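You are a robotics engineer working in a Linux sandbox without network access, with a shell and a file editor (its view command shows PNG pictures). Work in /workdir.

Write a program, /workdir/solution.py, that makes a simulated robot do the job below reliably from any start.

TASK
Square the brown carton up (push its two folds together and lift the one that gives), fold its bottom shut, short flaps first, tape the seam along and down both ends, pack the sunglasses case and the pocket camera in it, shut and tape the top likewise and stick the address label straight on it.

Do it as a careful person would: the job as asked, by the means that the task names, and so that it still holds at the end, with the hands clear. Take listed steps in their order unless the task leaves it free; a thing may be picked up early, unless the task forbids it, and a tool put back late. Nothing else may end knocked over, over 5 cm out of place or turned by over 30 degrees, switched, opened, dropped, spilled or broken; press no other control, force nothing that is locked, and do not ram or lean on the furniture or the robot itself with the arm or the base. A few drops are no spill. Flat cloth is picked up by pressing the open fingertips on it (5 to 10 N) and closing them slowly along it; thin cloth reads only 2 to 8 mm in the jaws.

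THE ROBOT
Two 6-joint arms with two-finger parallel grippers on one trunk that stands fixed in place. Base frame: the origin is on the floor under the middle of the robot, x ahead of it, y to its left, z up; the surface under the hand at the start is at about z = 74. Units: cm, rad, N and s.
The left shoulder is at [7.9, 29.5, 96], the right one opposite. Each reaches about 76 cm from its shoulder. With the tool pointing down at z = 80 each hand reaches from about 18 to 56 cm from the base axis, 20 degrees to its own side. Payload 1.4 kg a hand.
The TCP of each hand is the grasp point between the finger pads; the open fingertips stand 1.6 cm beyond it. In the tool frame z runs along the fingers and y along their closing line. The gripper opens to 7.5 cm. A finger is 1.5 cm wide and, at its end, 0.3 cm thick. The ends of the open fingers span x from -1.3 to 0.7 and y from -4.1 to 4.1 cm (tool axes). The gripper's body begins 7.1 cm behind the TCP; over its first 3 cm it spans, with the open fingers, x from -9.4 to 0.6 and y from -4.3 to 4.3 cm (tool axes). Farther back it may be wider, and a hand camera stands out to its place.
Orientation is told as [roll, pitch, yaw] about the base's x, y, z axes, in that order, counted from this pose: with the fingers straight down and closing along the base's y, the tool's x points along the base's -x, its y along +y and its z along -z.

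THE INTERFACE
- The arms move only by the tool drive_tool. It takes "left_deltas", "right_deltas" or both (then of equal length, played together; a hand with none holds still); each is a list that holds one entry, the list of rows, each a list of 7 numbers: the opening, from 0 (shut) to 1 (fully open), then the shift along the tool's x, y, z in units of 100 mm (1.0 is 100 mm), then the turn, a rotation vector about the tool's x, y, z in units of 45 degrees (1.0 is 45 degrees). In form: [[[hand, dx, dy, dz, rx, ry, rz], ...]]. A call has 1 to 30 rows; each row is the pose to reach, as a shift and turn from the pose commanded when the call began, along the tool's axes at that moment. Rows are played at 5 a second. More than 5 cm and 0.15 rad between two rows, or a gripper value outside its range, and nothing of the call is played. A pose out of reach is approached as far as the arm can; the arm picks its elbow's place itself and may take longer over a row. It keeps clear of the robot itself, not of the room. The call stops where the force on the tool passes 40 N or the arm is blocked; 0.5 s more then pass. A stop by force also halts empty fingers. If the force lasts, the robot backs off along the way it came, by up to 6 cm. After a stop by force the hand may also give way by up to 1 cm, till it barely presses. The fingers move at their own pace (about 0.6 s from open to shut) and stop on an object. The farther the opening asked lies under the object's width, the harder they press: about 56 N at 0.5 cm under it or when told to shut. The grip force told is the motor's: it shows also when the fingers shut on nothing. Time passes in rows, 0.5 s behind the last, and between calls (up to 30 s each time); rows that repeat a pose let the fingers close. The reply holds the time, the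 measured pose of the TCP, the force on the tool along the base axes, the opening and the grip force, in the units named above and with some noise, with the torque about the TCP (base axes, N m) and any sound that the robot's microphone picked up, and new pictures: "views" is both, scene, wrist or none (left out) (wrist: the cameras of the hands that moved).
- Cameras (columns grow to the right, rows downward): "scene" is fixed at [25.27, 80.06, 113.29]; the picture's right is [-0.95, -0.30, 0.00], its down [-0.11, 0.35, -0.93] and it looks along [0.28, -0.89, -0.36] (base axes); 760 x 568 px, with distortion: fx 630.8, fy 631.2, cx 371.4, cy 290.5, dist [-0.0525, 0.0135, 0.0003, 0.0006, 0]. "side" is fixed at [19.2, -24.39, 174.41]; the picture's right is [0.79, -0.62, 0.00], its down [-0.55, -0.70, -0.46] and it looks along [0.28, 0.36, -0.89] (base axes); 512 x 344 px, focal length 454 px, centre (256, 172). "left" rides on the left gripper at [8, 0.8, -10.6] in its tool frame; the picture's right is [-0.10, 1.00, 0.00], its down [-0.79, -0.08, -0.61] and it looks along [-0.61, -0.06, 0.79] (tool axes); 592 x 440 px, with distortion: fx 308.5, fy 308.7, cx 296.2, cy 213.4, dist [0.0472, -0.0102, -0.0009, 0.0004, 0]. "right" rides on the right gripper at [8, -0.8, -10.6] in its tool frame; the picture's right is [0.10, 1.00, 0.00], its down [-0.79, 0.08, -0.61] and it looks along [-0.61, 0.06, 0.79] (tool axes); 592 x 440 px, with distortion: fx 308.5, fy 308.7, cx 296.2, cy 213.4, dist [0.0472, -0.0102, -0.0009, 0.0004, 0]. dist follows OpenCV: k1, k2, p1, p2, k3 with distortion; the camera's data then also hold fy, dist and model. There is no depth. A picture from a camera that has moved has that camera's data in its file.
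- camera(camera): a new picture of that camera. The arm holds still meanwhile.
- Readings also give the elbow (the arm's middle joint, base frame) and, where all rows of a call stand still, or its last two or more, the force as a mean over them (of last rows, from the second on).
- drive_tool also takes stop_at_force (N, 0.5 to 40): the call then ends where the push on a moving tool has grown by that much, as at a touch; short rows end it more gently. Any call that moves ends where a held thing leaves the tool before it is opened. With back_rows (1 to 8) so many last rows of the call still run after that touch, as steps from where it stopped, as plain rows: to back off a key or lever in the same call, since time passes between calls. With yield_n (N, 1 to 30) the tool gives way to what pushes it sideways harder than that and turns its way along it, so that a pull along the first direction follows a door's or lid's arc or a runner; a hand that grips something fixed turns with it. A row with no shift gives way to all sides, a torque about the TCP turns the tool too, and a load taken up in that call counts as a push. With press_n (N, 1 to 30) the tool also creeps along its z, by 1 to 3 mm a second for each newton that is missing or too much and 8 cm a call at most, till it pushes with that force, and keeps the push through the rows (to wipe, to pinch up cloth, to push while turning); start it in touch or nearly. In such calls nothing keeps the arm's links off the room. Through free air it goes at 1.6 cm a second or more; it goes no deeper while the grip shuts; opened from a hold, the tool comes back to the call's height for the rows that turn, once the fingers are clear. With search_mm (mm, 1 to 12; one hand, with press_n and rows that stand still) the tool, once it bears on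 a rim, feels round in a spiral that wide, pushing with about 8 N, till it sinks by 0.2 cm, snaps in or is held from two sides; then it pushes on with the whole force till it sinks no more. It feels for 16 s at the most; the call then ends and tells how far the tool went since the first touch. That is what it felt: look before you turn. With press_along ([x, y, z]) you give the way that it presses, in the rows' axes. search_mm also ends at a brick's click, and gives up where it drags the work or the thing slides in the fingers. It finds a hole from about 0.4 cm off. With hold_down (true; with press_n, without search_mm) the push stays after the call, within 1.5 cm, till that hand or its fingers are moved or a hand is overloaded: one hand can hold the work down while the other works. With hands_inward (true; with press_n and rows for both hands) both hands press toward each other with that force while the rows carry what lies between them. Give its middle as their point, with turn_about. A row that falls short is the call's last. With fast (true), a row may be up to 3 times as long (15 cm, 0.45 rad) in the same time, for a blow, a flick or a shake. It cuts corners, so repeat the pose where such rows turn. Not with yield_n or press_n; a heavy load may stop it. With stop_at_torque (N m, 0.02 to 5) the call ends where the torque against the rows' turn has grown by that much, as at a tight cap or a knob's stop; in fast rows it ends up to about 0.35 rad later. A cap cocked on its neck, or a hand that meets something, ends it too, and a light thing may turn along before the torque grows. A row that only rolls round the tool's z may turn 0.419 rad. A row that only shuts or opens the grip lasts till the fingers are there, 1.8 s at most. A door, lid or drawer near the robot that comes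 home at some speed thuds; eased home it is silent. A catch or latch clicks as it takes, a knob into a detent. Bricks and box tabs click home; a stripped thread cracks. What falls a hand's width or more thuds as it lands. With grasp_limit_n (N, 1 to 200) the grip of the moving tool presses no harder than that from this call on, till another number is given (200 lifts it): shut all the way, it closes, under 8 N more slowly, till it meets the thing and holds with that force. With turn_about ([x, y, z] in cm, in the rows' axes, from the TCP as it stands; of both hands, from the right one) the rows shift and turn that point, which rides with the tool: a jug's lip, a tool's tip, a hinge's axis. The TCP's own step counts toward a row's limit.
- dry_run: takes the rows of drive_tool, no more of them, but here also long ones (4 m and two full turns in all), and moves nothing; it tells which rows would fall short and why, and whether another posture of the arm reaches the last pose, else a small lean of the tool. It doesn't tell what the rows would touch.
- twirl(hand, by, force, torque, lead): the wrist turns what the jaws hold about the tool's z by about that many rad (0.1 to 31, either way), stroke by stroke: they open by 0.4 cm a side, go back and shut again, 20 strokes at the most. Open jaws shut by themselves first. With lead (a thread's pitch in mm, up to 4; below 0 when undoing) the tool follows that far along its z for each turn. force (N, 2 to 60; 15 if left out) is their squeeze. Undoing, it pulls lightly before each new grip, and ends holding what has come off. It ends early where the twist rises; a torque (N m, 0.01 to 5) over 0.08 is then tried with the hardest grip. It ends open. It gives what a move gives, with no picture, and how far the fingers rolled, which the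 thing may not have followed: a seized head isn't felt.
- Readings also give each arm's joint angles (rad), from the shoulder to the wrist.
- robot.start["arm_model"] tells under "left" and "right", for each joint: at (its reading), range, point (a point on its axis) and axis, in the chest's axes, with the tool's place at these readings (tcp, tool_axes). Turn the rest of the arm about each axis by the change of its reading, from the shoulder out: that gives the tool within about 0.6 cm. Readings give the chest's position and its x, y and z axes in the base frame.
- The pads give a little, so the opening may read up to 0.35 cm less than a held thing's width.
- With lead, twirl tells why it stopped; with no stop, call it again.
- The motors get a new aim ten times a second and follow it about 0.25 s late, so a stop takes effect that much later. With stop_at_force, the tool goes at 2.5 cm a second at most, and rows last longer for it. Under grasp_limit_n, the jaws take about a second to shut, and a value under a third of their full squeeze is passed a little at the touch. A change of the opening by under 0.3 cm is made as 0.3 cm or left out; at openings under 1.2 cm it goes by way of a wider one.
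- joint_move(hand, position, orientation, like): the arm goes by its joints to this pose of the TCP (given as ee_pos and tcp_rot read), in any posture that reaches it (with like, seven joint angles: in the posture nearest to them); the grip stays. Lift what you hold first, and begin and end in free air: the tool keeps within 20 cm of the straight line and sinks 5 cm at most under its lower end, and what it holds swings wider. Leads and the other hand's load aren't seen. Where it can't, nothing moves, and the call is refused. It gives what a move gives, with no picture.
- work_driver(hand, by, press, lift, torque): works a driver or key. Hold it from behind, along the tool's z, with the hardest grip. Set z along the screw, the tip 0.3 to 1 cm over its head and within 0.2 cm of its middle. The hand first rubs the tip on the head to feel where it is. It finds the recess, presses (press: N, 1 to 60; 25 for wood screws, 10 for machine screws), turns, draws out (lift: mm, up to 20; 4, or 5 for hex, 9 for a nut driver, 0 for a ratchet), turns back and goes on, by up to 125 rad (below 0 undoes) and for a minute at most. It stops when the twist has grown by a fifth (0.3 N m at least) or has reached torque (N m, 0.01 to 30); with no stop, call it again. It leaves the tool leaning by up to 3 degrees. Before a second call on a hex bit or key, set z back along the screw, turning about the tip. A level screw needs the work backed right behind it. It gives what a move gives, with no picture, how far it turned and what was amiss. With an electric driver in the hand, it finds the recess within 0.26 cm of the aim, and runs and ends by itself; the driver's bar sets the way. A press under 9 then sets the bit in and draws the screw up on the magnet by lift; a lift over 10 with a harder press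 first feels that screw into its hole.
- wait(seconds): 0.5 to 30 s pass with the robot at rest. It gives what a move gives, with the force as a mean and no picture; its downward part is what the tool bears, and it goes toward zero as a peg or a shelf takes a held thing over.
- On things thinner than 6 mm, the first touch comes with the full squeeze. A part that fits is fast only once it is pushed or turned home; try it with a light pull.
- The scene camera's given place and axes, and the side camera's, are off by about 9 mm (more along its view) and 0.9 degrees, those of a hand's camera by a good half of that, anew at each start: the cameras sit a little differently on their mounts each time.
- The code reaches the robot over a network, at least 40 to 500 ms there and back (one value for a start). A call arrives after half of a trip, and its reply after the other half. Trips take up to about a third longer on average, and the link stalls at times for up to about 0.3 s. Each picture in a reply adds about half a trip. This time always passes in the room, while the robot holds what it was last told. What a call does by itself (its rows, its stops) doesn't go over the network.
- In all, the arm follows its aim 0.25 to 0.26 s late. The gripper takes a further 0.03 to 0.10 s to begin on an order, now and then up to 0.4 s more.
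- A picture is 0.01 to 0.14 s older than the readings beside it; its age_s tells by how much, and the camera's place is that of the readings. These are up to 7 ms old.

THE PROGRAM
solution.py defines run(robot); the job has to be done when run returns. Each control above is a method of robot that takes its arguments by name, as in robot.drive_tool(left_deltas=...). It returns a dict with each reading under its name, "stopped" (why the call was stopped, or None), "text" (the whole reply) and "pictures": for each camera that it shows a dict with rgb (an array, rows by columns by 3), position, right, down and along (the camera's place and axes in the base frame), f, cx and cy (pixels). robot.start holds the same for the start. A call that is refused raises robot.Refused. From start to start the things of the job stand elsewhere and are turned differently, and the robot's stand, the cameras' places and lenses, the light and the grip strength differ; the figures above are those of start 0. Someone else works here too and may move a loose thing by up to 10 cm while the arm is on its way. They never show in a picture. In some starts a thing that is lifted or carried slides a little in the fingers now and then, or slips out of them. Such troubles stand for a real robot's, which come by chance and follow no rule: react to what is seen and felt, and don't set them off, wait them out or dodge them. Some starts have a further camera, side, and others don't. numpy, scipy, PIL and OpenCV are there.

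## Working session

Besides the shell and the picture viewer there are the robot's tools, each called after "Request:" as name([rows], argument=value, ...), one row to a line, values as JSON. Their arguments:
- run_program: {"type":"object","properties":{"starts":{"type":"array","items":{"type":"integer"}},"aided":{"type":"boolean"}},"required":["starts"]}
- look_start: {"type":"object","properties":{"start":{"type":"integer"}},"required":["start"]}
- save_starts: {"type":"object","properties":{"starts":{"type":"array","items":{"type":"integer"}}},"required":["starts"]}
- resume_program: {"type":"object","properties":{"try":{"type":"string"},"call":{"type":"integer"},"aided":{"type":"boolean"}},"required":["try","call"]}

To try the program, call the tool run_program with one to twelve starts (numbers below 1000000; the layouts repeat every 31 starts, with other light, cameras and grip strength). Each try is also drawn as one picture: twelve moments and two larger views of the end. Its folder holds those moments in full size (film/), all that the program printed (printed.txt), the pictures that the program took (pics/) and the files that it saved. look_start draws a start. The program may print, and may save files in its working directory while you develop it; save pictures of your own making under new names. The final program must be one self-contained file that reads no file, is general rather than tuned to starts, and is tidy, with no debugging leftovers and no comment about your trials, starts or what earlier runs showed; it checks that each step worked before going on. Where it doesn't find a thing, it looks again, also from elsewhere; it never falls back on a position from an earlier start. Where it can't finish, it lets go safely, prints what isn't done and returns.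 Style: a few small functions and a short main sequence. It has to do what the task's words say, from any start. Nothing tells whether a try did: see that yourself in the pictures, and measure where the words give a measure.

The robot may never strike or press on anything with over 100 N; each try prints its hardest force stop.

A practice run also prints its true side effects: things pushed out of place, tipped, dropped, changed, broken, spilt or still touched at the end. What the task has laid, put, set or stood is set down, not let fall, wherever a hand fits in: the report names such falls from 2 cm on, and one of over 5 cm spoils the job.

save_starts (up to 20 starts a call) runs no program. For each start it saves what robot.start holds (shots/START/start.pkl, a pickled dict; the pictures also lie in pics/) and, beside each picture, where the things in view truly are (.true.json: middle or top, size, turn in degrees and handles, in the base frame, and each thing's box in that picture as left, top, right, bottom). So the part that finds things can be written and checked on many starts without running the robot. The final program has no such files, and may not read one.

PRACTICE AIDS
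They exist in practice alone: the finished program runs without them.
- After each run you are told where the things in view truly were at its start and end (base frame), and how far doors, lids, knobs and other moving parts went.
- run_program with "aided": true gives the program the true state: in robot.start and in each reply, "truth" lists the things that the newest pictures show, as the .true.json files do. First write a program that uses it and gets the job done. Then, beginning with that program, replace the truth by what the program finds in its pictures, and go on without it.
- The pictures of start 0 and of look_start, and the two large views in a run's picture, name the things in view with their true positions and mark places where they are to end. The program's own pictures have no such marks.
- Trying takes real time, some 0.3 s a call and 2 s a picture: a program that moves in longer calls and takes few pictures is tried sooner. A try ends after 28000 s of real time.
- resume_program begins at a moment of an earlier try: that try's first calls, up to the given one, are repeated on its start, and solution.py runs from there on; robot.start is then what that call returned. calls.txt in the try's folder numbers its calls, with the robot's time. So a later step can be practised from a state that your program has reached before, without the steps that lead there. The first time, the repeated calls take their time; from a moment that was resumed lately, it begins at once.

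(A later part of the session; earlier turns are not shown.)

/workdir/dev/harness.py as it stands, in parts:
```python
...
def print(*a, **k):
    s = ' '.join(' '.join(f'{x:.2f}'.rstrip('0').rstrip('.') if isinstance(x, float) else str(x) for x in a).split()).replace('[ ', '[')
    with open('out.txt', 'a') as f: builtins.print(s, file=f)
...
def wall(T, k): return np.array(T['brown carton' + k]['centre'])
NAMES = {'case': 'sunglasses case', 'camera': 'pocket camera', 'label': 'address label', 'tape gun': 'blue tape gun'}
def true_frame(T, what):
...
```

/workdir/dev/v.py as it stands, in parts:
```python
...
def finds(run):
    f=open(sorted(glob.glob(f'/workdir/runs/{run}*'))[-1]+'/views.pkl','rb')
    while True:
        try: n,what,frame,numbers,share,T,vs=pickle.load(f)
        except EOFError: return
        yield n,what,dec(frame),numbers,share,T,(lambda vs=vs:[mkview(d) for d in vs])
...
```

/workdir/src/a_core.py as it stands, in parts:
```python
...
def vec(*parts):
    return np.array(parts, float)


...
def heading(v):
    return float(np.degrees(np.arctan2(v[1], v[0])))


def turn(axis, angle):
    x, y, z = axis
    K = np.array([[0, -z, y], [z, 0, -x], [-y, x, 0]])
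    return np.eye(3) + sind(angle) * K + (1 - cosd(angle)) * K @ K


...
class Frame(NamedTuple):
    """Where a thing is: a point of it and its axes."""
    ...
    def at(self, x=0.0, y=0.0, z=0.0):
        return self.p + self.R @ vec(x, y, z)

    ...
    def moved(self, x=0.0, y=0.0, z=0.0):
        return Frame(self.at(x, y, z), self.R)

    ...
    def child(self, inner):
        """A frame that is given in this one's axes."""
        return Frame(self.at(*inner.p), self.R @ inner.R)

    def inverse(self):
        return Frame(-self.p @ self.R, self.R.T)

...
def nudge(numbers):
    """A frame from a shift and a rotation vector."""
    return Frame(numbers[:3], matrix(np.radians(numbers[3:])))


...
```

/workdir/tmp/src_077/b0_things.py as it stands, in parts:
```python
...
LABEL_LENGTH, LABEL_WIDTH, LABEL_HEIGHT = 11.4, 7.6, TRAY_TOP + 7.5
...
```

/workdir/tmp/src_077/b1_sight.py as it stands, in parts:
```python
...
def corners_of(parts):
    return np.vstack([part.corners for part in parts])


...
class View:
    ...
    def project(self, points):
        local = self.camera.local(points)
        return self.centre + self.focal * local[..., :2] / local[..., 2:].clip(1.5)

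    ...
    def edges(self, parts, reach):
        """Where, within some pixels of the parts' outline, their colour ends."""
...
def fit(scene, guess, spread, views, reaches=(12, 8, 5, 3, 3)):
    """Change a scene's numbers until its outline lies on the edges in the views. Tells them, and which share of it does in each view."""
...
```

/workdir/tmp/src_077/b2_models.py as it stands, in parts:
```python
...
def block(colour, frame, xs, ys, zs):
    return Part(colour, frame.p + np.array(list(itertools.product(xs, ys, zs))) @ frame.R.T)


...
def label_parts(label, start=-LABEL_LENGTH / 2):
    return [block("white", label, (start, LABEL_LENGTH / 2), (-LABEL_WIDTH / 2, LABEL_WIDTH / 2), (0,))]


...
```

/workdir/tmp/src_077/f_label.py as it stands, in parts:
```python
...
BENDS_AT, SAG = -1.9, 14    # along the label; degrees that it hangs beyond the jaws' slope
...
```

```bash
cd /workdir && dev/sv 1 077_start71:846 077_start71:891; sed -n '440,446p' runs/077_start62/calls.txt; dev/o 130 077 'seen hanging|\] hanging|plan|dabbed|let go' | sed 's/ [LRC]\[.*//'
```

```text
440 786.7 s drive_tool
441 790.2 s drive_tool
442 791.4 s wait
443 791.6 s camera
444 791.9 s camera
445 794.6 s drive_tool
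446 795.9 s wait
# 077_start62
# 077_start67
[863] plan left 82.5 90 25 16 0.81 25 10 2
[876] seen hanging [40.7 9. ] -134 [-0. -0. 0. 1. 0. -2.] q57 err[2.4 -0.2]85
[876] hanging [40.3, 9.6, 91.8] y151.0 t44 [87.5, 96.0] -2.06 35.57
[887] let go [39.8, 8.3, 84.7] y144.0 t5 [84.5, 84.9]
[912] dabbed [39.8, 8.3, 84.5] y144.0 t0 [84.5, 84.5]
# 077_start71
[833] plan right -97.5 -90 15 16 1.25 25 10 -2
[846] seen hanging [37.4 -1.6] 99 [-2. -0. 0. 6. -6. 7.] q45 err[-2. -3.4]-80
[846] hanging [37.0, 0.2, 91.0] y-2.0 t42 [86.9, 95.1] 1.82 22.45
[858] let go [38.3, 2.7, 84.7] y8.0 t6 [84.5, 85.0]
[883] dabbed [38.3, 2.7, 84.5] y8.0 t0 [84.5, 84.5]
# 077_start72
# 077_start73
[817] plan right 22.5 90 15 8 1.18 25 0 2
[831] seen hanging [42.3 -1.7] 46 [0. -0. 0. -1. 2. -1.] q74 err[1.6 -1.7]89
[831] hanging [42.3, -1.3, 90.8] y-43.0 t39 [87.5, 94.2] 0.2 35.7
[843] let go [42.2, -0.4, 84.7] y-43.0 t6 [84.4, 85.0]
[868] dabbed [42.2, -0.4, 84.5] y-43.0 t0 [84.4, 84.5]
# 077_start75
[917] plan right 0 -90 15 0 1.43 25 0 2
[930] seen hanging [39.3 -0.8] 37 [1. -0. 0. -3. 5. -2.] q70 err[2.2 -2.4]86
[930] hanging [39.0, 0.3, 91.2] y-50.0 t39 [87.8, 94.5] -0.69 37.65
[942] let go [38.9, 0.9, 84.8] y-50.0 t7 [84.4, 85.2]
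[967] dabbed [38.8, 0.9, 84.5] y-50.0 t0 [84.4, 84.6]
# 077_start78
[799] plan right -7.5 -90 15 0 1.43 25 0 2
[812] seen hanging [40.7 -1.6] 51 [0. -0. 0. 1. 0. 0.] q39 err[1.7 -1.6]-89
[812] hanging [40.1, -1.8, 91.0] y-40.0 t39 [87.7, 94.3] 0.71 35.71
[824] let go [40.3, -1.4, 84.8] y-39.0 t7 [84.4, 85.2]
[849] dabbed [40.3, -1.4, 84.5] y-39.0 t0 [84.4, 84.5]
# 077_start80
# 077_start84
[838] plan left 52.5 90 15 16 1.43 25 0 -2
[851] seen hanging [37.5 6.5] -132 [-0. 1. -0. -9. 6. -1.] q75 err[-0.4 1.9]90
[851] hanging [37.1, 7.0, 90.7] y147.0 t40 [87.0, 94.4] -5.65 38.51
[863] let go [36.0, 6.6, 84.5] y136.0 t0 [84.4, 84.5]
[888] dabbed [36.0, 6.6, 84.5] y136.0 t0 [84.5, 84.5]
# 077_start85
[846] plan left 67.5 90 15 0 1.01 25 0 -2
[859] seen hanging [38. 16.] -131 [0. -0. 0. -4. -4. -3.] q59 err[-1.8 1.9]88
[859] hanging [37.9, 16.8, 90.9] y146.0 t40 [87.1, 94.6] -0.33 29.54
[870] let go [38.0, 15.9, 84.5] y142.0 t0 [84.5, 84.5]
[895] dabbed [38.0, 15.9, 84.5] y142.0 t0 [84.5, 84.5]
# 077_start87
[872] plan left 90 90 15 16 1 25 20 2
[885] seen hanging [40.6 3.4] -133 [-0. -0. 0. -1. -5. -2.] q66 err[1.9 -0.1]84
[885] hanging [41.3, 4.3, 92.2] y156.0 t47 [87.6, 96.8] -7.3 31.13
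[897] let go [41.1, 3.1, 84.5] y143.0 t0 [84.5, 84.6]
[922] dabbed [41.1, 3.1, 84.5] y142.0 t0 [84.5, 84.6]
# 077_start88
[865] plan right 15 90 15 0 1.37 25 0 2
[879] seen hanging [40.3 5.4] 52 [0. -0. 0. -1. 1. -1.] q48 err[2.3 -1.7]90
[879] hanging [39.3, 5.1, 90.8] y-38.0 t39 [87.5, 94.1] 0.46 35.09
[891] let go [39.1, 5.6, 84.8] y-37.0 t7 [84.4, 85.1]
[916] dabbed [39.1, 5.6, 84.5] y-37.0 t0 [84.4, 84.5]
```

View /workdir/tmp/m.png

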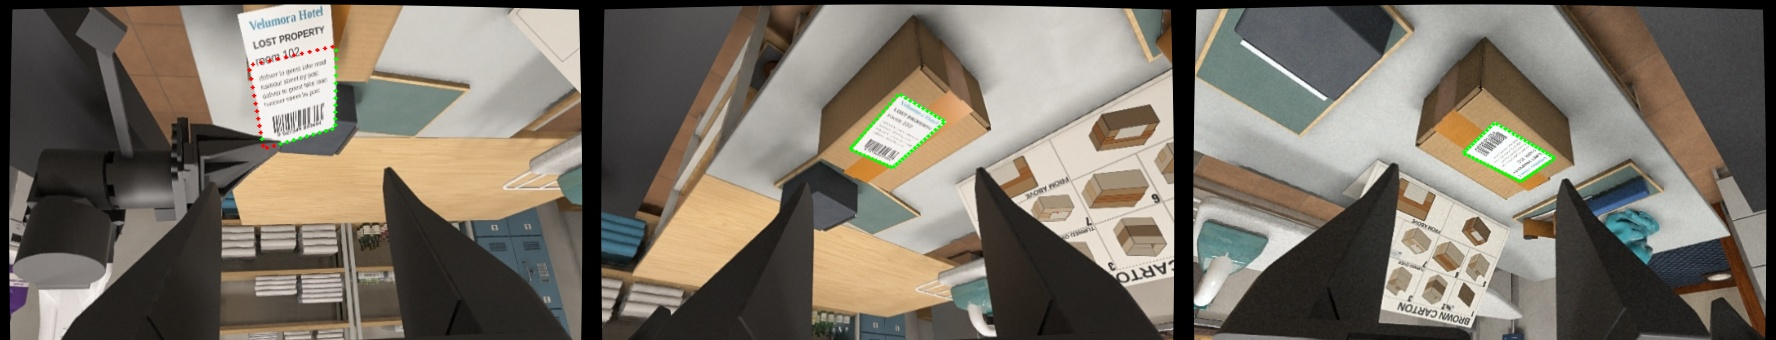

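```bash
cd /workdir && cat src/b1_sight.py; sed -n 1,22p src/b2_models.py; cat dev/v.py
```

```text
# ---------------------------------------------------------------- seeing

# Each colour is a line between two shades (log red/green, log blue/green), a width, and a range of log brightness against the table's.
COLOURS = {"card": ((0.20, -0.42), (0.38, -0.80), 0.19, -1.7, 1), "tape": ((0.38, -0.74), (0.72, -1.60), 0.22, -2.2, 1),
           "red": ((0.60, 0.10), (1.30, 0.25), 0.35, -2.6, 1), "blue": ((-0.35, 0.36), (-0.65, 0.60), 0.27, -2.0, 1),
           "green": ((-0.18, -0.03), (-0.36, -0.10), 0.13, -1.7, 1), "white": ((-0.03, 0.06), (0.06, -0.12), 0.16, -0.25, 1),
           "dark": ((0.0, 0.06), (0.05, -0.08), 0.10, -5, -0.35)}
FINGERS = np.array([(0, 440), (0, 320), (185, 155), (235, 155), (235, 325), (345, 325), (345, 150), (400, 150), (592, 320), (592, 440)])


def soft(value):
    """A smooth step from 0 to 1 where the value turns positive."""
    return 0.5 + 0.5 * np.tanh(value)


def sample(image, pixels):
    """The values of an image at pixels (column, row), and 0 outside it."""
    return map_coordinates(image, (pixels[..., 1], pixels[..., 0]), order=1)


class Part(NamedTuple):
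    """A convex piece of a thing."""
    colour: str
    corners: np.ndarray


def corners_of(parts):
    return np.vstack([part.corners for part in parts])


class Edges(NamedTuple):
    """Points on an outline, as mixes of the parts' corners, and where a picture shows them."""
    mix: np.ndarray
    normal: np.ndarray
    pixel: np.ndarray
    weight: np.ndarray
    in_sight: np.ndarray

    def misses(self, view, corners):
        return ((view.project(self.mix @ corners) - self.pixel) * self.normal).sum(1) * self.weight

    def agreeing(self, view, corners):
        """Which share of the outline lies on the edges, if enough of it is in sight."""
        hits = (self.weight > 0) & (abs(self.misses(view, corners)) < 1.6)
        return hits @ self.in_sight / max(self.in_sight.sum(), 0.6 * len(hits), 1)


class View:
    """A picture from a hand's camera, free of distortion and of colour cast, with the place it was taken from."""

    def __init__(self, hand, picture):
        self.hand, self.reading = hand, camera_frame(picture).child(hand.mount.inverse())
        self.camera, self.maps = hand.camera(self.reading, hand.errors), {}
        self.focal, self.centre = vec(picture["f"], picture.get("fy", picture["f"])), vec(picture["cx"], picture["cy"])
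        lens = np.column_stack([np.diag(self.focal), self.centre]).tolist() + [[0, 0, 1]]
        self.rgb = cv2.undistort(np.asarray(picture["rgb"], np.uint8), np.array(lens), vec(*picture.get("dist", [0] * 5)))
        levels = np.log(cv2.GaussianBlur(self.rgb.astype(np.float32), (0, 0), 0.7) + 3)
        shade, light = levels[..., ::2] - levels[..., 1:2], levels[..., 1]
        if hand.grey is None:
            pale = (light > np.percentile(light, 60)) & (np.abs(shade).max(2) < 0.25)
            hand.grey = np.median(shade[pale], 0), np.median(light[pale])
        self.shade, self.light = shade - hand.grey[0], light - hand.grey[1]
        fingers = cv2.fillPoly(np.zeros(light.shape, np.uint8), [FINGERS], 1) & (self.light < -0.6)
        self.clear = cv2.erode(np.float32(self.rgb.any(2) & ~fingers.astype(bool)), np.ones((5, 5)))

    def likeness(self, colour):
        if colour not in self.maps:
            a, b, width, darkest, lightest = map(np.float32, COLOURS[colour])
            share = ((self.shade - a) @ (b - a) / ((b - a) @ (b - a))).clip(0, 1)
            off = np.linalg.norm(self.shade - a - share[..., None] * (b - a), axis=2)
            likeness = soft(3 - 3 * off / width) * soft(6 * (self.light - darkest)) * soft(6 * (lightest - self.light))
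            printed = colour == "white"
            self.maps[colour] = cv2.morphologyEx(likeness, cv2.MORPH_CLOSE, np.ones((7, 7))) if printed else likeness
        return self.maps[colour]

    def project(self, points):
        local = self.camera.local(points)
        return self.centre + self.focal * local[..., :2] / local[..., 2:].clip(1.5)

    def share(self, colour, points):
        """How many of the points show a colour, and how many are in sight."""
        pixels = self.project(points)
        in_sight = sample(self.clear, pixels)
        return vec((sample(self.likeness(colour), pixels) * in_sight).sum(), in_sight.sum())

    def outline(self, parts, colour, spacing):
        """Points along the outline of the parts of a colour, as mixes of corners, and their outward normals."""
        corners, mixes, normals, first = corners_of(parts), [], [], 0
        pixels, single, covered = self.project(corners), np.eye(len(corners)), np.zeros(self.light.shape, np.uint8)
        for part in parts:
            if part.colour == colour:
                ring = first + cv2.convexHull(np.float32(pixels[first:first + len(part.corners)]), returnPoints=False)[:, 0]
                cv2.fillConvexPoly(covered, np.int32(16 * pixels[ring]), 1, shift=4)
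                for a, b in zip(ring, np.roll(ring, -1)):
                    count = int(norm(corners[b] - corners[a]) / spacing + 0.7)
                    shares = (np.arange(count)[:, None] + 0.5) / max(count, 1)
                    mixes.append((1 - shares) * single[a] + shares * single[b])
                    normals += [unit((pixels[b] - pixels[a])[::-1] * (1, -1))] * count
            first += len(part.corners)
        mix, normal = np.vstack(mixes), np.reshape(normals, (-1, 2))
        outer = sample(np.float32(covered), self.project(mix @ corners) + 2.5 * normal) < 0.3
        return mix[outer], normal[outer]

    def agreement(self, parts, shifts):
        """For each shift of the parts, how much of their outline has their colour inside it and not outside."""
        total = 0
        for colour in {part.colour for part in parts}:
            mix, normal = self.outline(parts, colour, 1.6)
            pixels, likeness = self.project(mix @ corners_of(parts) + shifts[:, None]), cv2.blur(self.likeness(colour), (5, 5))
            inside, outside = sample(likeness, pixels - 6 * normal), sample(likeness, pixels + 6 * normal)
            total = total + ((inside * (1.3 - outside) - 0.3) * sample(self.clear, pixels + 6 * normal)).sum(1)
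        return total

    def edges(self, parts, reach):
        """Where, within some pixels of the parts' outline, their colour ends."""
        found, steps = [], np.arange(-reach - 2, reach + 2.1, 0.5)
        for colour in {part.colour for part in parts}:
            mix, normal = self.outline(parts, colour, 0.7)
            pixel, offsets = self.project(mix @ corners_of(parts)), steps[4:-4]
            inside, clear = (sample(image, pixel[:, None] + steps[:, None] * normal[:, None]) for image in (self.likeness(colour), self.clear))
            fall = (inside[:, :-8] - inside[:, 8:]).clip(0) * clear[:, 8:]
            best = (fall * np.exp(-0.5 * (offsets / reach) ** 2)).argmax(1)
            slope = (inside[:, 3:-5] - inside[:, 5:-3]).clip(0) * (abs(offsets - offsets[best, None]) <= 2) + 1e-9
            strength = fall[np.arange(len(best)), best]
            found.append((mix, normal, pixel + (slope @ offsets / slope.sum(1))[:, None] * normal, strength * (strength > 0.35), clear.min(1)))
        return Edges(*map(np.concatenate, zip(*found)))


def solve(misses, start, guess, spread, scale, rounds=2):
    """The numbers that make the misses least, keeping within about spread of the guess and making light of misses over scale."""
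    numbers, spread = np.array(start, float), np.array(spread, float)
    for _ in range(rounds):
        now, step = misses(numbers), np.zeros(len(numbers))
        slopes = np.column_stack([(misses(numbers + 1e-3 * change) - now) * 1e3 for change in np.diag(spread)])
        for _ in range(4):
            trust = slopes.T / (scale ** 2 + (now + slopes @ step) ** 2)
            step = -np.linalg.solve(trust @ slopes + np.eye(len(step)), trust @ now + (numbers - guess) / spread)
        numbers = numbers + step * spread
    return numbers


def fit(scene, guess, spread, views, reaches=(12, 8, 5, 3, 3)):
    """Change a scene's numbers until its outline lies on the edges in the views. Tells them, and which share of it does in each view."""
    numbers = guess
    for reach in reaches:
        edges = [view.edges(scene(numbers), reach) for view in views]

        def misses(trial):
            corners = corners_of(scene(trial))
            return np.concatenate([found.misses(view, corners) for found, view in zip(edges, views)])
        numbers = solve(misses, numbers, guess, spread, reach / 4)
    corners = corners_of(scene(numbers))
    return numbers, vec(*(found.agreeing(view, corners) for found, view in zip(edges, views)))


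def search(model, guess, views, span, turns, shapes=((),)):
    """The frame within a span of the guess, turned by one of the turns, and the shape with which a model agrees best with the views."""
    shifts = np.array(list(itertools.product(np.arange(-span, span + 0.1), np.arange(-span, span + 0.1), [0])))
    options = list(itertools.product(map(guess.turned, turns), shapes))
    scores = np.array([sum(view.agreement(model(frame, *shape), shifts) for view in views) for frame, shape in options])
    option, shift = np.unravel_index(scores.argmax(), scores.shape)
    frame, shape = options[option]
    return Frame(frame.p + shifts[shift], frame.R), shape


def locate(model, guess, views, span=11, turns=range(-30, 31, 6), shapes=((),), slack=()):
    """Where a thing stands level near a guess, its shape's numbers, and how much of its outline the best view shows there."""
    def place(numbers):
        return level(*numbers[:2], guess.p[2], numbers[2])
    rough, shape = search(model, guess, views, span, turns, shapes)
    numbers, shares = fit(lambda numbers: model(place(numbers), *numbers[3:]), np.r_[rough.p[:2], rough.yaw, shape], np.r_[1, 1, 3, slack], views)
    return place(numbers), numbers[3:], shares.max()


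# ---------------------------------------------------------------- what the things look like

def block(colour, frame, xs, ys, zs):
    return Part(colour, frame.p + np.array(list(itertools.product(xs, ys, zs))) @ frame.R.T)


def disc(colour, frame, radius, zs):
    return Part(colour, np.array([frame.at(radius * cosd(angle), radius * sind(angle), z) for angle in range(0, 360, 15) for z in zs]))


def rounded(colour, frame, size, bevel):
    corners = [block(colour, frame, *np.outer(size / 2 - bevel * (1 - axis), (-1, 1))).corners for axis in (X, Y, Z)]
    return Part(colour, np.vstack(corners))


def tube_parts(tube, angle=2, foot=FLAP):
    """The carton lying on its front wall, opened by an angle. Its frame is under that wall's middle; foot is its far end's length."""
    def panel(y, z, slope, width, half, layer):
        frame = Frame(tube.at(0, y, z), tube.R @ turn(X, -slope))
        return [block("card", frame, (-half, half), (-width, 0), layer),
import sys,glob,pickle,cv2,numpy as np
sys.path.insert(0,'/workdir/dev')
G={}; exec(compile(''.join(open(f).read() for f in sorted(glob.glob('/workdir/src/*.py')))+open('/workdir/dev/harness.py').read(),'src','exec'),G); G.pop('print'); globals().update(G)
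def finds(run):
    f=open(sorted(glob.glob(f'/workdir/runs/{run}*'))[-1]+'/views.pkl','rb')
    while True:
        try: n,what,frame,numbers,share,T,vs=pickle.load(f)
        except EOFError: return
        yield n,what,dec(frame),numbers,share,T,(lambda vs=vs:[mkview(d) for d in vs])
def mkview(d):
    cam=dec(d['camera']); I=Frame(ZERO,np.eye(3))
    hand=type('H',(),dict(mount=I,errors=None,grey=d['grey'],camera=staticmethod(lambda r,e:r)))
    return View(hand,dict(position=cam.p,right=cam.R[:,0],down=cam.R[:,1],along=cam.R[:,2],f=d['focal'][0],fy=d['focal'][1],cx=d['centre'][0],cy=d['centre'][1],rgb=cv2.imdecode(d['jpg'],1)))
```

```bash
cd /workdir/dev && cat > g12.py <<'E'
from v import *
import time
def hanging_parts(label, bend=SAG):
    held = Frame(label.at(BENDS_AT), label.R @ turn(Y, -bend))
    return label_parts(label, BENDS_AT) + [block("white", held, (-LABEL_LENGTH / 2 - BENDS_AT, 0), (-LABEL_WIDTH / 2, LABEL_WIDTH / 2), (0,))]
ims=[]
for d in sorted(glob.glob('/workdir/runs/07[3478]_*')):
    run=d.split('/')[-1]
    for n,what,frame,numbers,share,T,mk in finds(run):
        if what!='hanging': continue
        views=mk(); guess=frame.moved(BENDS_AT).child(nudge(numbers[:6]).inverse()).moved(-BENDS_AT)
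        def label(numbers): return guess.moved(BENDS_AT).child(nudge(numbers[:6])).moved(-BENDS_AT)
        t=time.time()
        fits=[fit(lambda numbers: hanging_parts(label(numbers),numbers[6]), vec(x,y,0,0,0,a,SAG), (0.6, 0.6, 0.4, 8, 8, 8, 6), views, (20, 14, 8, 5, 3)) for x in (0,1.5) for y in (0,-1.5,1.5) for a in (0,-12,12)]
        nb,sh=max(fits,key=lambda f:f[1][0]); L=label(nb); tr=T['address label']
        print(run,numbers,'q%.2f'%share,'->',nb,'q%.2f'%sh[0],'dyaw %.1f'%(heading(L.R[:,1])-heading(frame.R[:,1])),'tilt',round(np.degrees(np.arccos(L.R[2,2]))),tr['tilt'],L.p-tr['centre'],'spread',np.std([heading(label(a).R[:,1]) for a,b in fits if b[0]>sh[0]-0.05]).round(1))
        v=views[0]; P=hanging_parts(L,nb[6]); E=v.edges(P,3); im=v.rgb.copy(); px=v.project(E.mix@corners_of(P))
        for p,w in zip(px,E.weight): cv2.circle(im,tuple(np.int32(p*16).tolist()),20,(0,255,0) if w>0 else (255,0,0),-1,cv2.LINE_AA,4)
        ims.append(im[:200,190:390,::-1])
ims+=[ims[0]*0]*(-len(ims)%7); cv2.imwrite('/workdir/tmp/m.png',np.vstack([np.hstack(ims[k:k+7]) for k in range(0,len(ims),7)]))
E
python3 g12.py
```

```text
074_start39 [ 0.   0.1 -0.  -1.3  1.2 -0. ] q0.64 -> [ 0.4 -0.5 -0.6 -2.9  2.6 -1.3 15.9] q0.71 dyaw 0.1 tilt 42 39 [ 2.  -0.2 -0.3] spread 0.8
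074_start40 [-0.3 -0.1  0.1  1.4 -0.1  3.7] q0.07 -> [ 2.3  0.4 -0.1 10.1 -7.1 30.6 18.6] q0.27 dyaw 18.0 tilt 30 0 [-5.4 23.1  8.2] spread 0.2
074_start40 [-0.7  0.  -0.   0.5  1.7 -1.2] q0.05 -> [ 1.5 -2.7  0.2 10.7  7.2 12.3 14.5] q0.34 dyaw 0.0 tilt 58 0 [-3.8 20.7  8.5] spread 1.3
074_start40 [-0.6  0.  -0.1  0.9  5.9 -1.7] q0.05 -> [ 1.4 -2.5  0.5 11.2  0.7 11.5 10.5] q0.34 dyaw 0.7 tilt 52 0 [-3.7 21.4  8.9] spread 1.1
074_start40 [-0.6  0.  -0.1  1.   6.  -3. ] q0.05 -> [ 1.4 -2.5  0.3 12.2  5.9 11.9 11.3] q0.34 dyaw 0.3 tilt 57 0 [-3.9 21.1  8.7] spread 1.6
074_start55 [ -0.4  -0.1  -0.1 -10.    8.7  -0.5] q0.55 -> [ -0.5  -0.   -0.  -12.2   6.6  -0.7  11.8] q0.50 dyaw 1.2 tilt 47 41 [-0.6 -0.5  0.9] spread 1.1
074_start56 [ 0.5  0.2 -0.1  1.1  0.2  4.3] q0.07 -> [  1.6   0.6   0.    0.5  -0.6 -19.8  13.7] q0.08 dyaw -20.4 tilt 43 0 [-0.  26.7  9.2] spread 7.8
074_start56 [ 0.6 -0.1 -0.   1.4 -0.3  5.9] q0.09 -> [  2.2  -1.7  -0.1  -2.1  -4.8 -15.6  16.8] q0.07 dyaw -16.3 tilt 41 0 [-1.9 27.6  9.4] spread 8.0
074_start56 [0. 0. 0. 0. 0. 0.] q0.00 -> [-0.8 -1.4  0.2 12.7 -7.3  1.1 14.1] q0.32 dyaw -7.8 tilt 42 0 [ 2.1 24.9 10.5] spread 4.4
077_start67 [-0.4 -0.1  0.2  0.6  0.3 -2.4] q0.57 -> [ -0.1  -0.1  -0.6  -2.9 -11.9  -1.6  25.8] q0.61 dyaw 2.6 tilt 31 44 [ 0.3 -0.5  0.5] spread 0.1
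077_start71 [-2.  -0.   0.5  6.5 -6.   7.2] q0.45 -> [ 1.4  0.2  0.5  5.4  1.6  8.4 12.4] q0.67 dyaw 1.1 tilt 42 42 [-0.   0.8  0.7] spread 0.1
077_start73 [ 0.4 -0.5  0.2 -0.7  1.8 -0.9] q0.74 -> [ 0.3 -0.2  0.5  0.1  1.3 -0.7 12.8] q0.91 dyaw -0.4 tilt 40 39 [-0.1 -0.2  1. ] spread 0.2
077_start75 [ 0.5 -0.5  0.3 -3.   5.  -1.7] q0.70 -> [ 0.2  0.2  1.  -1.1  3.5 -0.9 11.7] q0.80 dyaw -0.7 tilt 42 39 [ 0.  -0.4  0.9] spread 0.1
077_start78 [ 0.4 -0.1  0.1  1.3  0.5  0.1] q0.39 -> [ 0.3  0.   0.4 -2.2  1.4 -0.6 14. ] q0.60 dyaw 1.7 tilt 40 39 [0.6 0.4 0.7] spread 0.2
077_start84 [-0.1  0.8 -0.1 -9.3  6.  -0.8] q0.75 -> [-0.1  0.8  0.  -9.9  6.  -0.7 10.5] q0.70 dyaw 0.5 tilt 46 40 [ 0.3 -0.5  0.9] spread 0.4
077_start85 [ 0.  -0.2  0.4 -3.9 -3.9 -2.5] q0.59 -> [-0.  -0.2  0.4 -6.4 -1.8 -2.9 12.1] q0.75 dyaw 1.4 tilt 38 40 [ 0.1 -0.8  1.1] spread 0.1
077_start87 [-0.1 -0.2  0.3 -0.5 -4.5 -2.1] q0.66 -> [-0.1 -0.2  0.3 -2.4 -2.4 -2.3 10.4] q0.75 dyaw 1.1 tilt 43 47 [-0.7 -0.9  1. ] spread 1.0
077_start88 [ 0.4 -0.4  0.2 -0.5  0.6 -1. ] q0.48 -> [ 0.4 -0.3  0.3 -0.2 -0.1 -1.  14.3] q0.70 dyaw -0.2 tilt 39 39 [1.  0.4 0.8] spread 0.1
```

View /workdir/tmp/m.png

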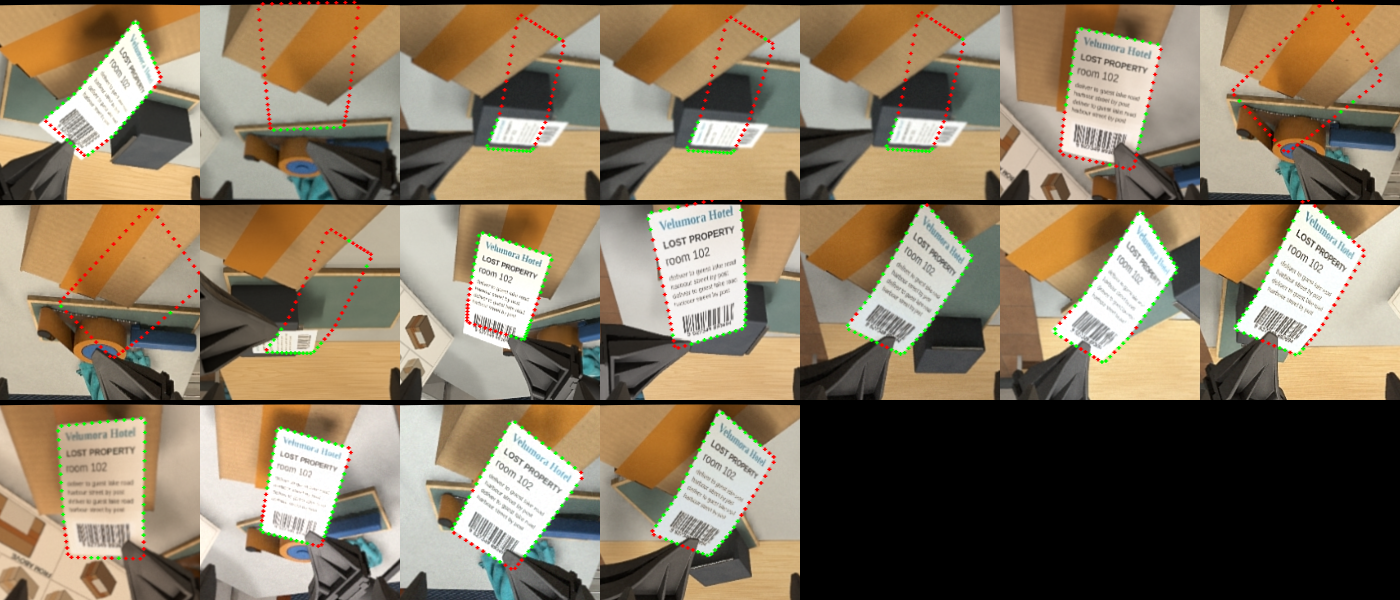

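```bash
cd /workdir && wc -l src/*.py && cat dev/g12.py && cat src/f_label.py
```

```text
  436 src/a_core.py
   13 src/b0_things.py
  174 src/b1_sight.py
   82 src/b2_models.py
  222 src/b3_job.py
  450 src/c_steps.py
  210 src/d_taping.py
  199 src/e_packing.py
  197 src/f_label.py
   60 src/g_main.py
 2043 total
from v import *
import time
def hanging_parts(label, bend=SAG):
    held = Frame(label.at(BENDS_AT), label.R @ turn(Y, -bend))
    return label_parts(label, BENDS_AT) + [block("white", held, (-LABEL_LENGTH / 2 - BENDS_AT, 0), (-LABEL_WIDTH / 2, LABEL_WIDTH / 2), (0,))]
ims=[]
for d in sorted(glob.glob('/workdir/runs/07[3478]_*')):
    run=d.split('/')[-1]
    for n,what,frame,numbers,share,T,mk in finds(run):
        if what!='hanging': continue
        views=mk(); guess=frame.moved(BENDS_AT).child(nudge(numbers[:6]).inverse()).moved(-BENDS_AT)
        def label(numbers): return guess.moved(BENDS_AT).child(nudge(numbers[:6])).moved(-BENDS_AT)
        t=time.time()
        fits=[fit(lambda numbers: hanging_parts(label(numbers),numbers[6]), vec(x,y,0,0,0,a,SAG), (0.6, 0.6, 0.4, 8, 8, 8, 6), views, (20, 14, 8, 5, 3)) for x in (0,1.5) for y in (0,-1.5,1.5) for a in (0,-12,12)]
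        nb,sh=max(fits,key=lambda f:f[1][0]); L=label(nb); tr=T['address label']
        print(run,numbers,'q%.2f'%share,'->',nb,'q%.2f'%sh[0],'dyaw %.1f'%(heading(L.R[:,1])-heading(frame.R[:,1])),'tilt',round(np.degrees(np.arccos(L.R[2,2]))),tr['tilt'],L.p-tr['centre'],'spread',np.std([heading(label(a).R[:,1]) for a,b in fits if b[0]>sh[0]-0.05]).round(1))
        v=views[0]; P=hanging_parts(L,nb[6]); E=v.edges(P,3); im=v.rgb.copy(); px=v.project(E.mix@corners_of(P))
        for p,w in zip(px,E.weight): cv2.circle(im,tuple(np.int32(p*16).tolist()),20,(0,255,0) if w>0 else (255,0,0),-1,cv2.LINE_AA,4)
        ims.append(im[:200,190:390,::-1])
ims+=[ims[0]*0]*(-len(ims)%7); cv2.imwrite('/workdir/tmp/m.png',np.vstack([np.hstack(ims[k:k+7]) for k in range(0,len(ims),7)]))


# ---------------------------------------------------------------- the label

OFF_SEAM = 2.3
BENDS_AT, SAG = -1.9, 14    # along the label; degrees that it hangs beyond the jaws' slope


class Pinch(NamedTuple):
    """How the jaws hold the label's end: turned from end-on toward a side, and sloping along it and across it."""
    turned: float
    roll: float
    pitch: float
    twist: float

    @property
    def point(self):
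        return vec(-4.4 - 0.55 * sind(self.turned) ** 2, -2 * sind(self.turned), 0)

    def way(self, label):
        return Way(label.at(*self.point) + 0.1 * Z, label.R @ turn(Y, self.pitch) @ tool(self.turned, 90 - self.twist, self.roll), 0)

    def reaching(self, label):
        """The open jaws before the label, and round its end."""
        way = self.way(label).shifted(-0.3 * Z).jaws(3.2)
        return way.shifted(-3.5 * way.R[:, 2] * (1, 1, 0)), way

    def hanging(self, way):
        """The label as it hangs from the jaws."""
        R = way.R @ tool(self.turned, 90, self.roll).T
        return Frame(way.p + R @ (BENDS_AT * X - self.point), R @ turn(Y, SAG)).moved(-BENDS_AT)

    def resting_on(self, label):
        """The shut jaws, as high as their slope lifts the end of a label that lies flat."""
        way = self.way(label)
        held = self.hanging(way)
        return way.shifted((label.p[2] - min(held.at(BENDS_AT, y)[2] for y in (-LABEL_WIDTH / 2, LABEL_WIDTH / 2))) * Z)


def pinches_in_reach(job, label):
    """The hands and pinches that get at the label on its feeder, those first that bend it least, and how easily they do."""
    def ease(hand, pinch):
        before, way = pinch.reaching(label)
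        reach = min(hand.joints(w)[1] for w in (before, way, way.shifted(3 * Z))) / 6
        return min(reach, clearance(hand.balls(way), job.blocks("label")) / 0.3, clearance(hand.balls(before), [DECK, TABLE_TOP]))

    def awkwardness(option):
        hand, pinch = option
        return np.degrees(np.arccos(abs(pinch.way(label).R[2, 1]))) + abs(pinch.turned) / 2 + 20 * (hand.side > 0)
    pinches = itertools.starmap(Pinch, itertools.product(np.linspace(-105, 105, 29), (-90, 90), (15, 25), (0, 8, 16)))
    options = [(*option, ease(*option)) for option in sorted(itertools.product(job.rig.hands, pinches), key=awkwardness)]
    enough = min(0.5, max(option[2] for option in options))
    return [option for option in options if option[2] >= enough]


def label_plan(pinches, label, box):
    """The hand and pinch to take the label with, its goal on the carton, the pinch there, and how easy all that is."""
    carton = [(box.moved(z=-HIGH / 2 - 0.3), CARTON)]

    @functools.cache
    def laying(hand, turned, roll):
        def ease(goal, pinch):
            way = pinch.resting_on(goal)
            return min(hand.joints(way.shifted(8 * Z))[1] / 8, hand.ease([way], carton) / 0.7, 1.5 - pinch.twist / 40)
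        goals = [Frame(box.at(x, 0, 0.45), box.R @ turn(Z, -90 * hand.side)) for x in (OFF_SEAM, -OFF_SEAM)]
        option = easiest([(goal, Pinch(turned, roll, pitch, twist)) for twist in (0, 10, 20, 30) for pitch in (25, 35, 15) for goal in goals], ease)
        return *option, ease(*option)

    def ease(hand, pinch, at_feeder):
        arm = np.vstack([part(way) for way in pinch.reaching(label) for part in (hand.balls, hand.forearm)])
        return min(at_feeder, clearance(arm, carton) / 1.5, laying(hand, *pinch[:2])[2])
    hand, pinch, at_feeder = easiest(pinches, ease)
    return hand, pinch, *laying(hand, *pinch[:2])[:2], ease(hand, pinch, at_feeder)


def make_way_for_label(job):
    """Slide the carton aside if it stands in the way of the arm that has to fetch the label."""
    box, pinches = job.find_upright(), pinches_in_reach(job, job.feeder)

    def ease(place):
        if place is not box and not (job.is_free(place.moved(z=TABLE - place.p[2]), 10, 2.5) and place.p[0] < job.leaflet.p[0] - 18):
            return -100
        return label_plan(pinches, job.feeder, place)[-1] / (0.6 if place is box else 1)
    shifts = sorted(itertools.product((0, 3, 6, 9), range(0, 25, 4), (0, 20, 40)), key=lambda shift: norm(vec(*shift) / (1, 1, 4)))
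    place, = easiest([(box,)] + [(Frame(box.p + (dx, dy, 0), box.R).turned(angle),) for dx, dy, angle in shifts[1:]], ease)
    job.note("way", place.p - box.p, place.yaw, ease(place))
    if place is not box:
        slide_carton(job, place)


def take_label(job, hand, pinch, label):
    before, way = pinch.reaching(label)
    approach(job, {hand: before}, 96)
    hand.settle(before)
    job.snap(hand.name)
    hand.move(way, step=1, hold=1, steer=0.5)
    job.note("at label", job.lab())
    shut = pinch.resting_on(label)
    hand.move(shut.jaws(0), step=0.5, hold=4, grasp_limit_n=20)
    job.note("pinched", job.lab())
    hand.move(shut.shifted(3 * Z), above(hand, shut, 99), step=1.5)
    job.note("lifted", job.lab())


def facing_way(hand, thing, clear_of):
    """A pose whose camera looks at a flat thing as squarely as the arm allows."""
    way = functools.partial(viewing_way, thing.p)

    def ease(*option):
        return min(hand.ease([way(*option)]), gap_between(hand.balls(way(*option)), clear_of) / 5, way(*option).p[2] - 96)
    options = itertools.product(range(0, 360, 20), (30, 42, 54), (36, 30))
    return way(*easiest(sorted(options, key=lambda option: tool(*option[:2])[:, 2] @ thing.R[:, 2]), ease))


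def lay_label(job, hand, pinch, goal):
    """Line the hanging label up by the other hand's camera, set its far corner down, and lower the rest."""
    def low_corner(label):
        downhill = -np.copysign(1, label.R[2, 1]) * label.R[:, 1]
        return label.at(LABEL_LENGTH / 2) + LABEL_WIDTH / 2 * downhill, downhill
    hover = pinch.way(goal)
    hover = hover.shifted((goal.p[2] + 3 - low_corner(pinch.hanging(hover))[0][2]) * Z)
    job.rig.travel({hand: above(hand, hover, 99)})
    hand.settle(hover)
    job.rig.travel({hand.other: facing_way(hand.other, pinch.hanging(hover), hand.balls(hover))})
    label = job.find_hanging_label(hand.other, pinch.hanging(hover))
    corner, downhill = low_corner(label)
    straighten = turn(Z, heading(goal.R[:, 1]) - heading(label.R[:, 1]))
    arm, downhill = straighten @ (hover.p - corner), straighten @ downhill
    pivot = goal.at(LABEL_LENGTH / 2) + LABEL_WIDTH / 2 * unit(downhill * (1, 1, 0))
    axis = straighten @ label.R[:, 1]
    slope = np.degrees(np.arctan2(arm @ np.cross(goal.R[:, 0], axis), -arm @ goal.R[:, 0]))
    ways = [Way(pivot + turn(axis, angle - slope) @ arm, straighten @ hover.R) for angle in np.linspace(slope, 7, 5)]
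    job.note("hanging", job.lab(), heading(straighten[:, 0]), slope)
    hand.settle(ways[0].shifted(2 * Z))
    job.label = goal
    for way in ways:
        hand.move(way, step=1, hold=1, steer=0.5)
        job.note("lay", job.lab())


def dab(hand, way):
    hand.move(way.shifted(2 * Z), hold=1, steer=0.8)
    hand.move(way.pushing(-7 * Z), step=1, hold=3)


def dabbing_ways(hand, point):
    outward = heading(point - shoulder(hand.side))
    return [(hand, Way(point, tool(outward + aside, lean), 0)) for lean in (20, 35, 50) for aside in (0, 30, -30, 60, -60)]


def let_go_of_label(job, holder, goal):
    """Pin the label's far end with the other hand, and take the jaws off it."""
    point = goal.at(3.8) + 2 * holder.way.R[:, 2] @ goal.R[:, 1] * goal.R[:, 1]
    leaving = holder.way.shifted(-3 * unit(holder.way.R[:, 2] * (1, 1, 0))).jaws(1.2)
    away = [(above(holder, leaving.shifted(-share * (4 * leaving.R[:, 2] + 5 * goal.R[:, 0])), 97),) for share in (1, 0.5, 0)]

    def ease(hand, way):
        return min(gap_between(hand.balls(way), holder.balls(holder.way)) / 3, hand.ease([way, way.shifted(4 * Z)]))
    hand, way = easiest(dabbing_ways(holder.other, point), ease)
    job.rig.travel({hand: above(hand, way.shifted(-8 * way.R[:, 2]), 96)})
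    dab(hand, way)
    job.note("pressed", job.lab())
    holder.set_jaws(1.2)
    holder.move(leaving, step=0.7, hold=1)
    job.note("let go", job.lab())
    holder.move(*easiest(away, lambda way: holder.ease([way])))
    job.rig.travel({holder: rest_way(holder, 15)})
    holder.aside = True
    hand.move(way.shifted(2 * Z))
    withdraw(job, hand)


def place_label(job):
    if job.label is None:
        label, box = job.find_loose("label"), job.find_upright()
        hand, taking, goal, laying, _ = label_plan(pinches_in_reach(job, label), label, box)
        job.note("plan", hand.name, *taking, _, *laying[2:], round(box.local(goal.p)[0]))
        take_label(job, hand, taking, label)
        lay_label(job, hand, laying, goal)
        let_go_of_label(job, hand, goal)


def press_label(job):
    """Press the label on all over, and see that it sits straight."""
    points = [job.label.at(along, across) for along, across in itertools.product((3.8, 0, -3.8), (-2.2, 2.2))]
    options = [option for hand in job.rig.hands for option in dabbing_ways(hand, job.label.p)]
    hand, way = easiest(sorted(options, key=lambda option: option[1].R[2, 2].round(2)),
                        lambda hand, way: hand.ease([way._replace(p=point + 2 * Z) for point in points]))
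    approach(job, {hand: way._replace(p=points[0] + 2 * Z)}, 96)
    for point in points:
        dab(hand, way._replace(p=point))
        hand.move(way._replace(p=point + 2 * Z))
    job.note("dabbed", job.lab())
    withdraw(job, hand)
    box = job.find_upright()
    job.label = job.find("label", label_parts, job.label, job.rig.hands, span=4)[0]
    expect(abs(wrap(job.label.yaw - box.yaw, 90)) < 10 and norm(job.label.p - box.p) < 5, "the label does not sit straight on the carton")
```

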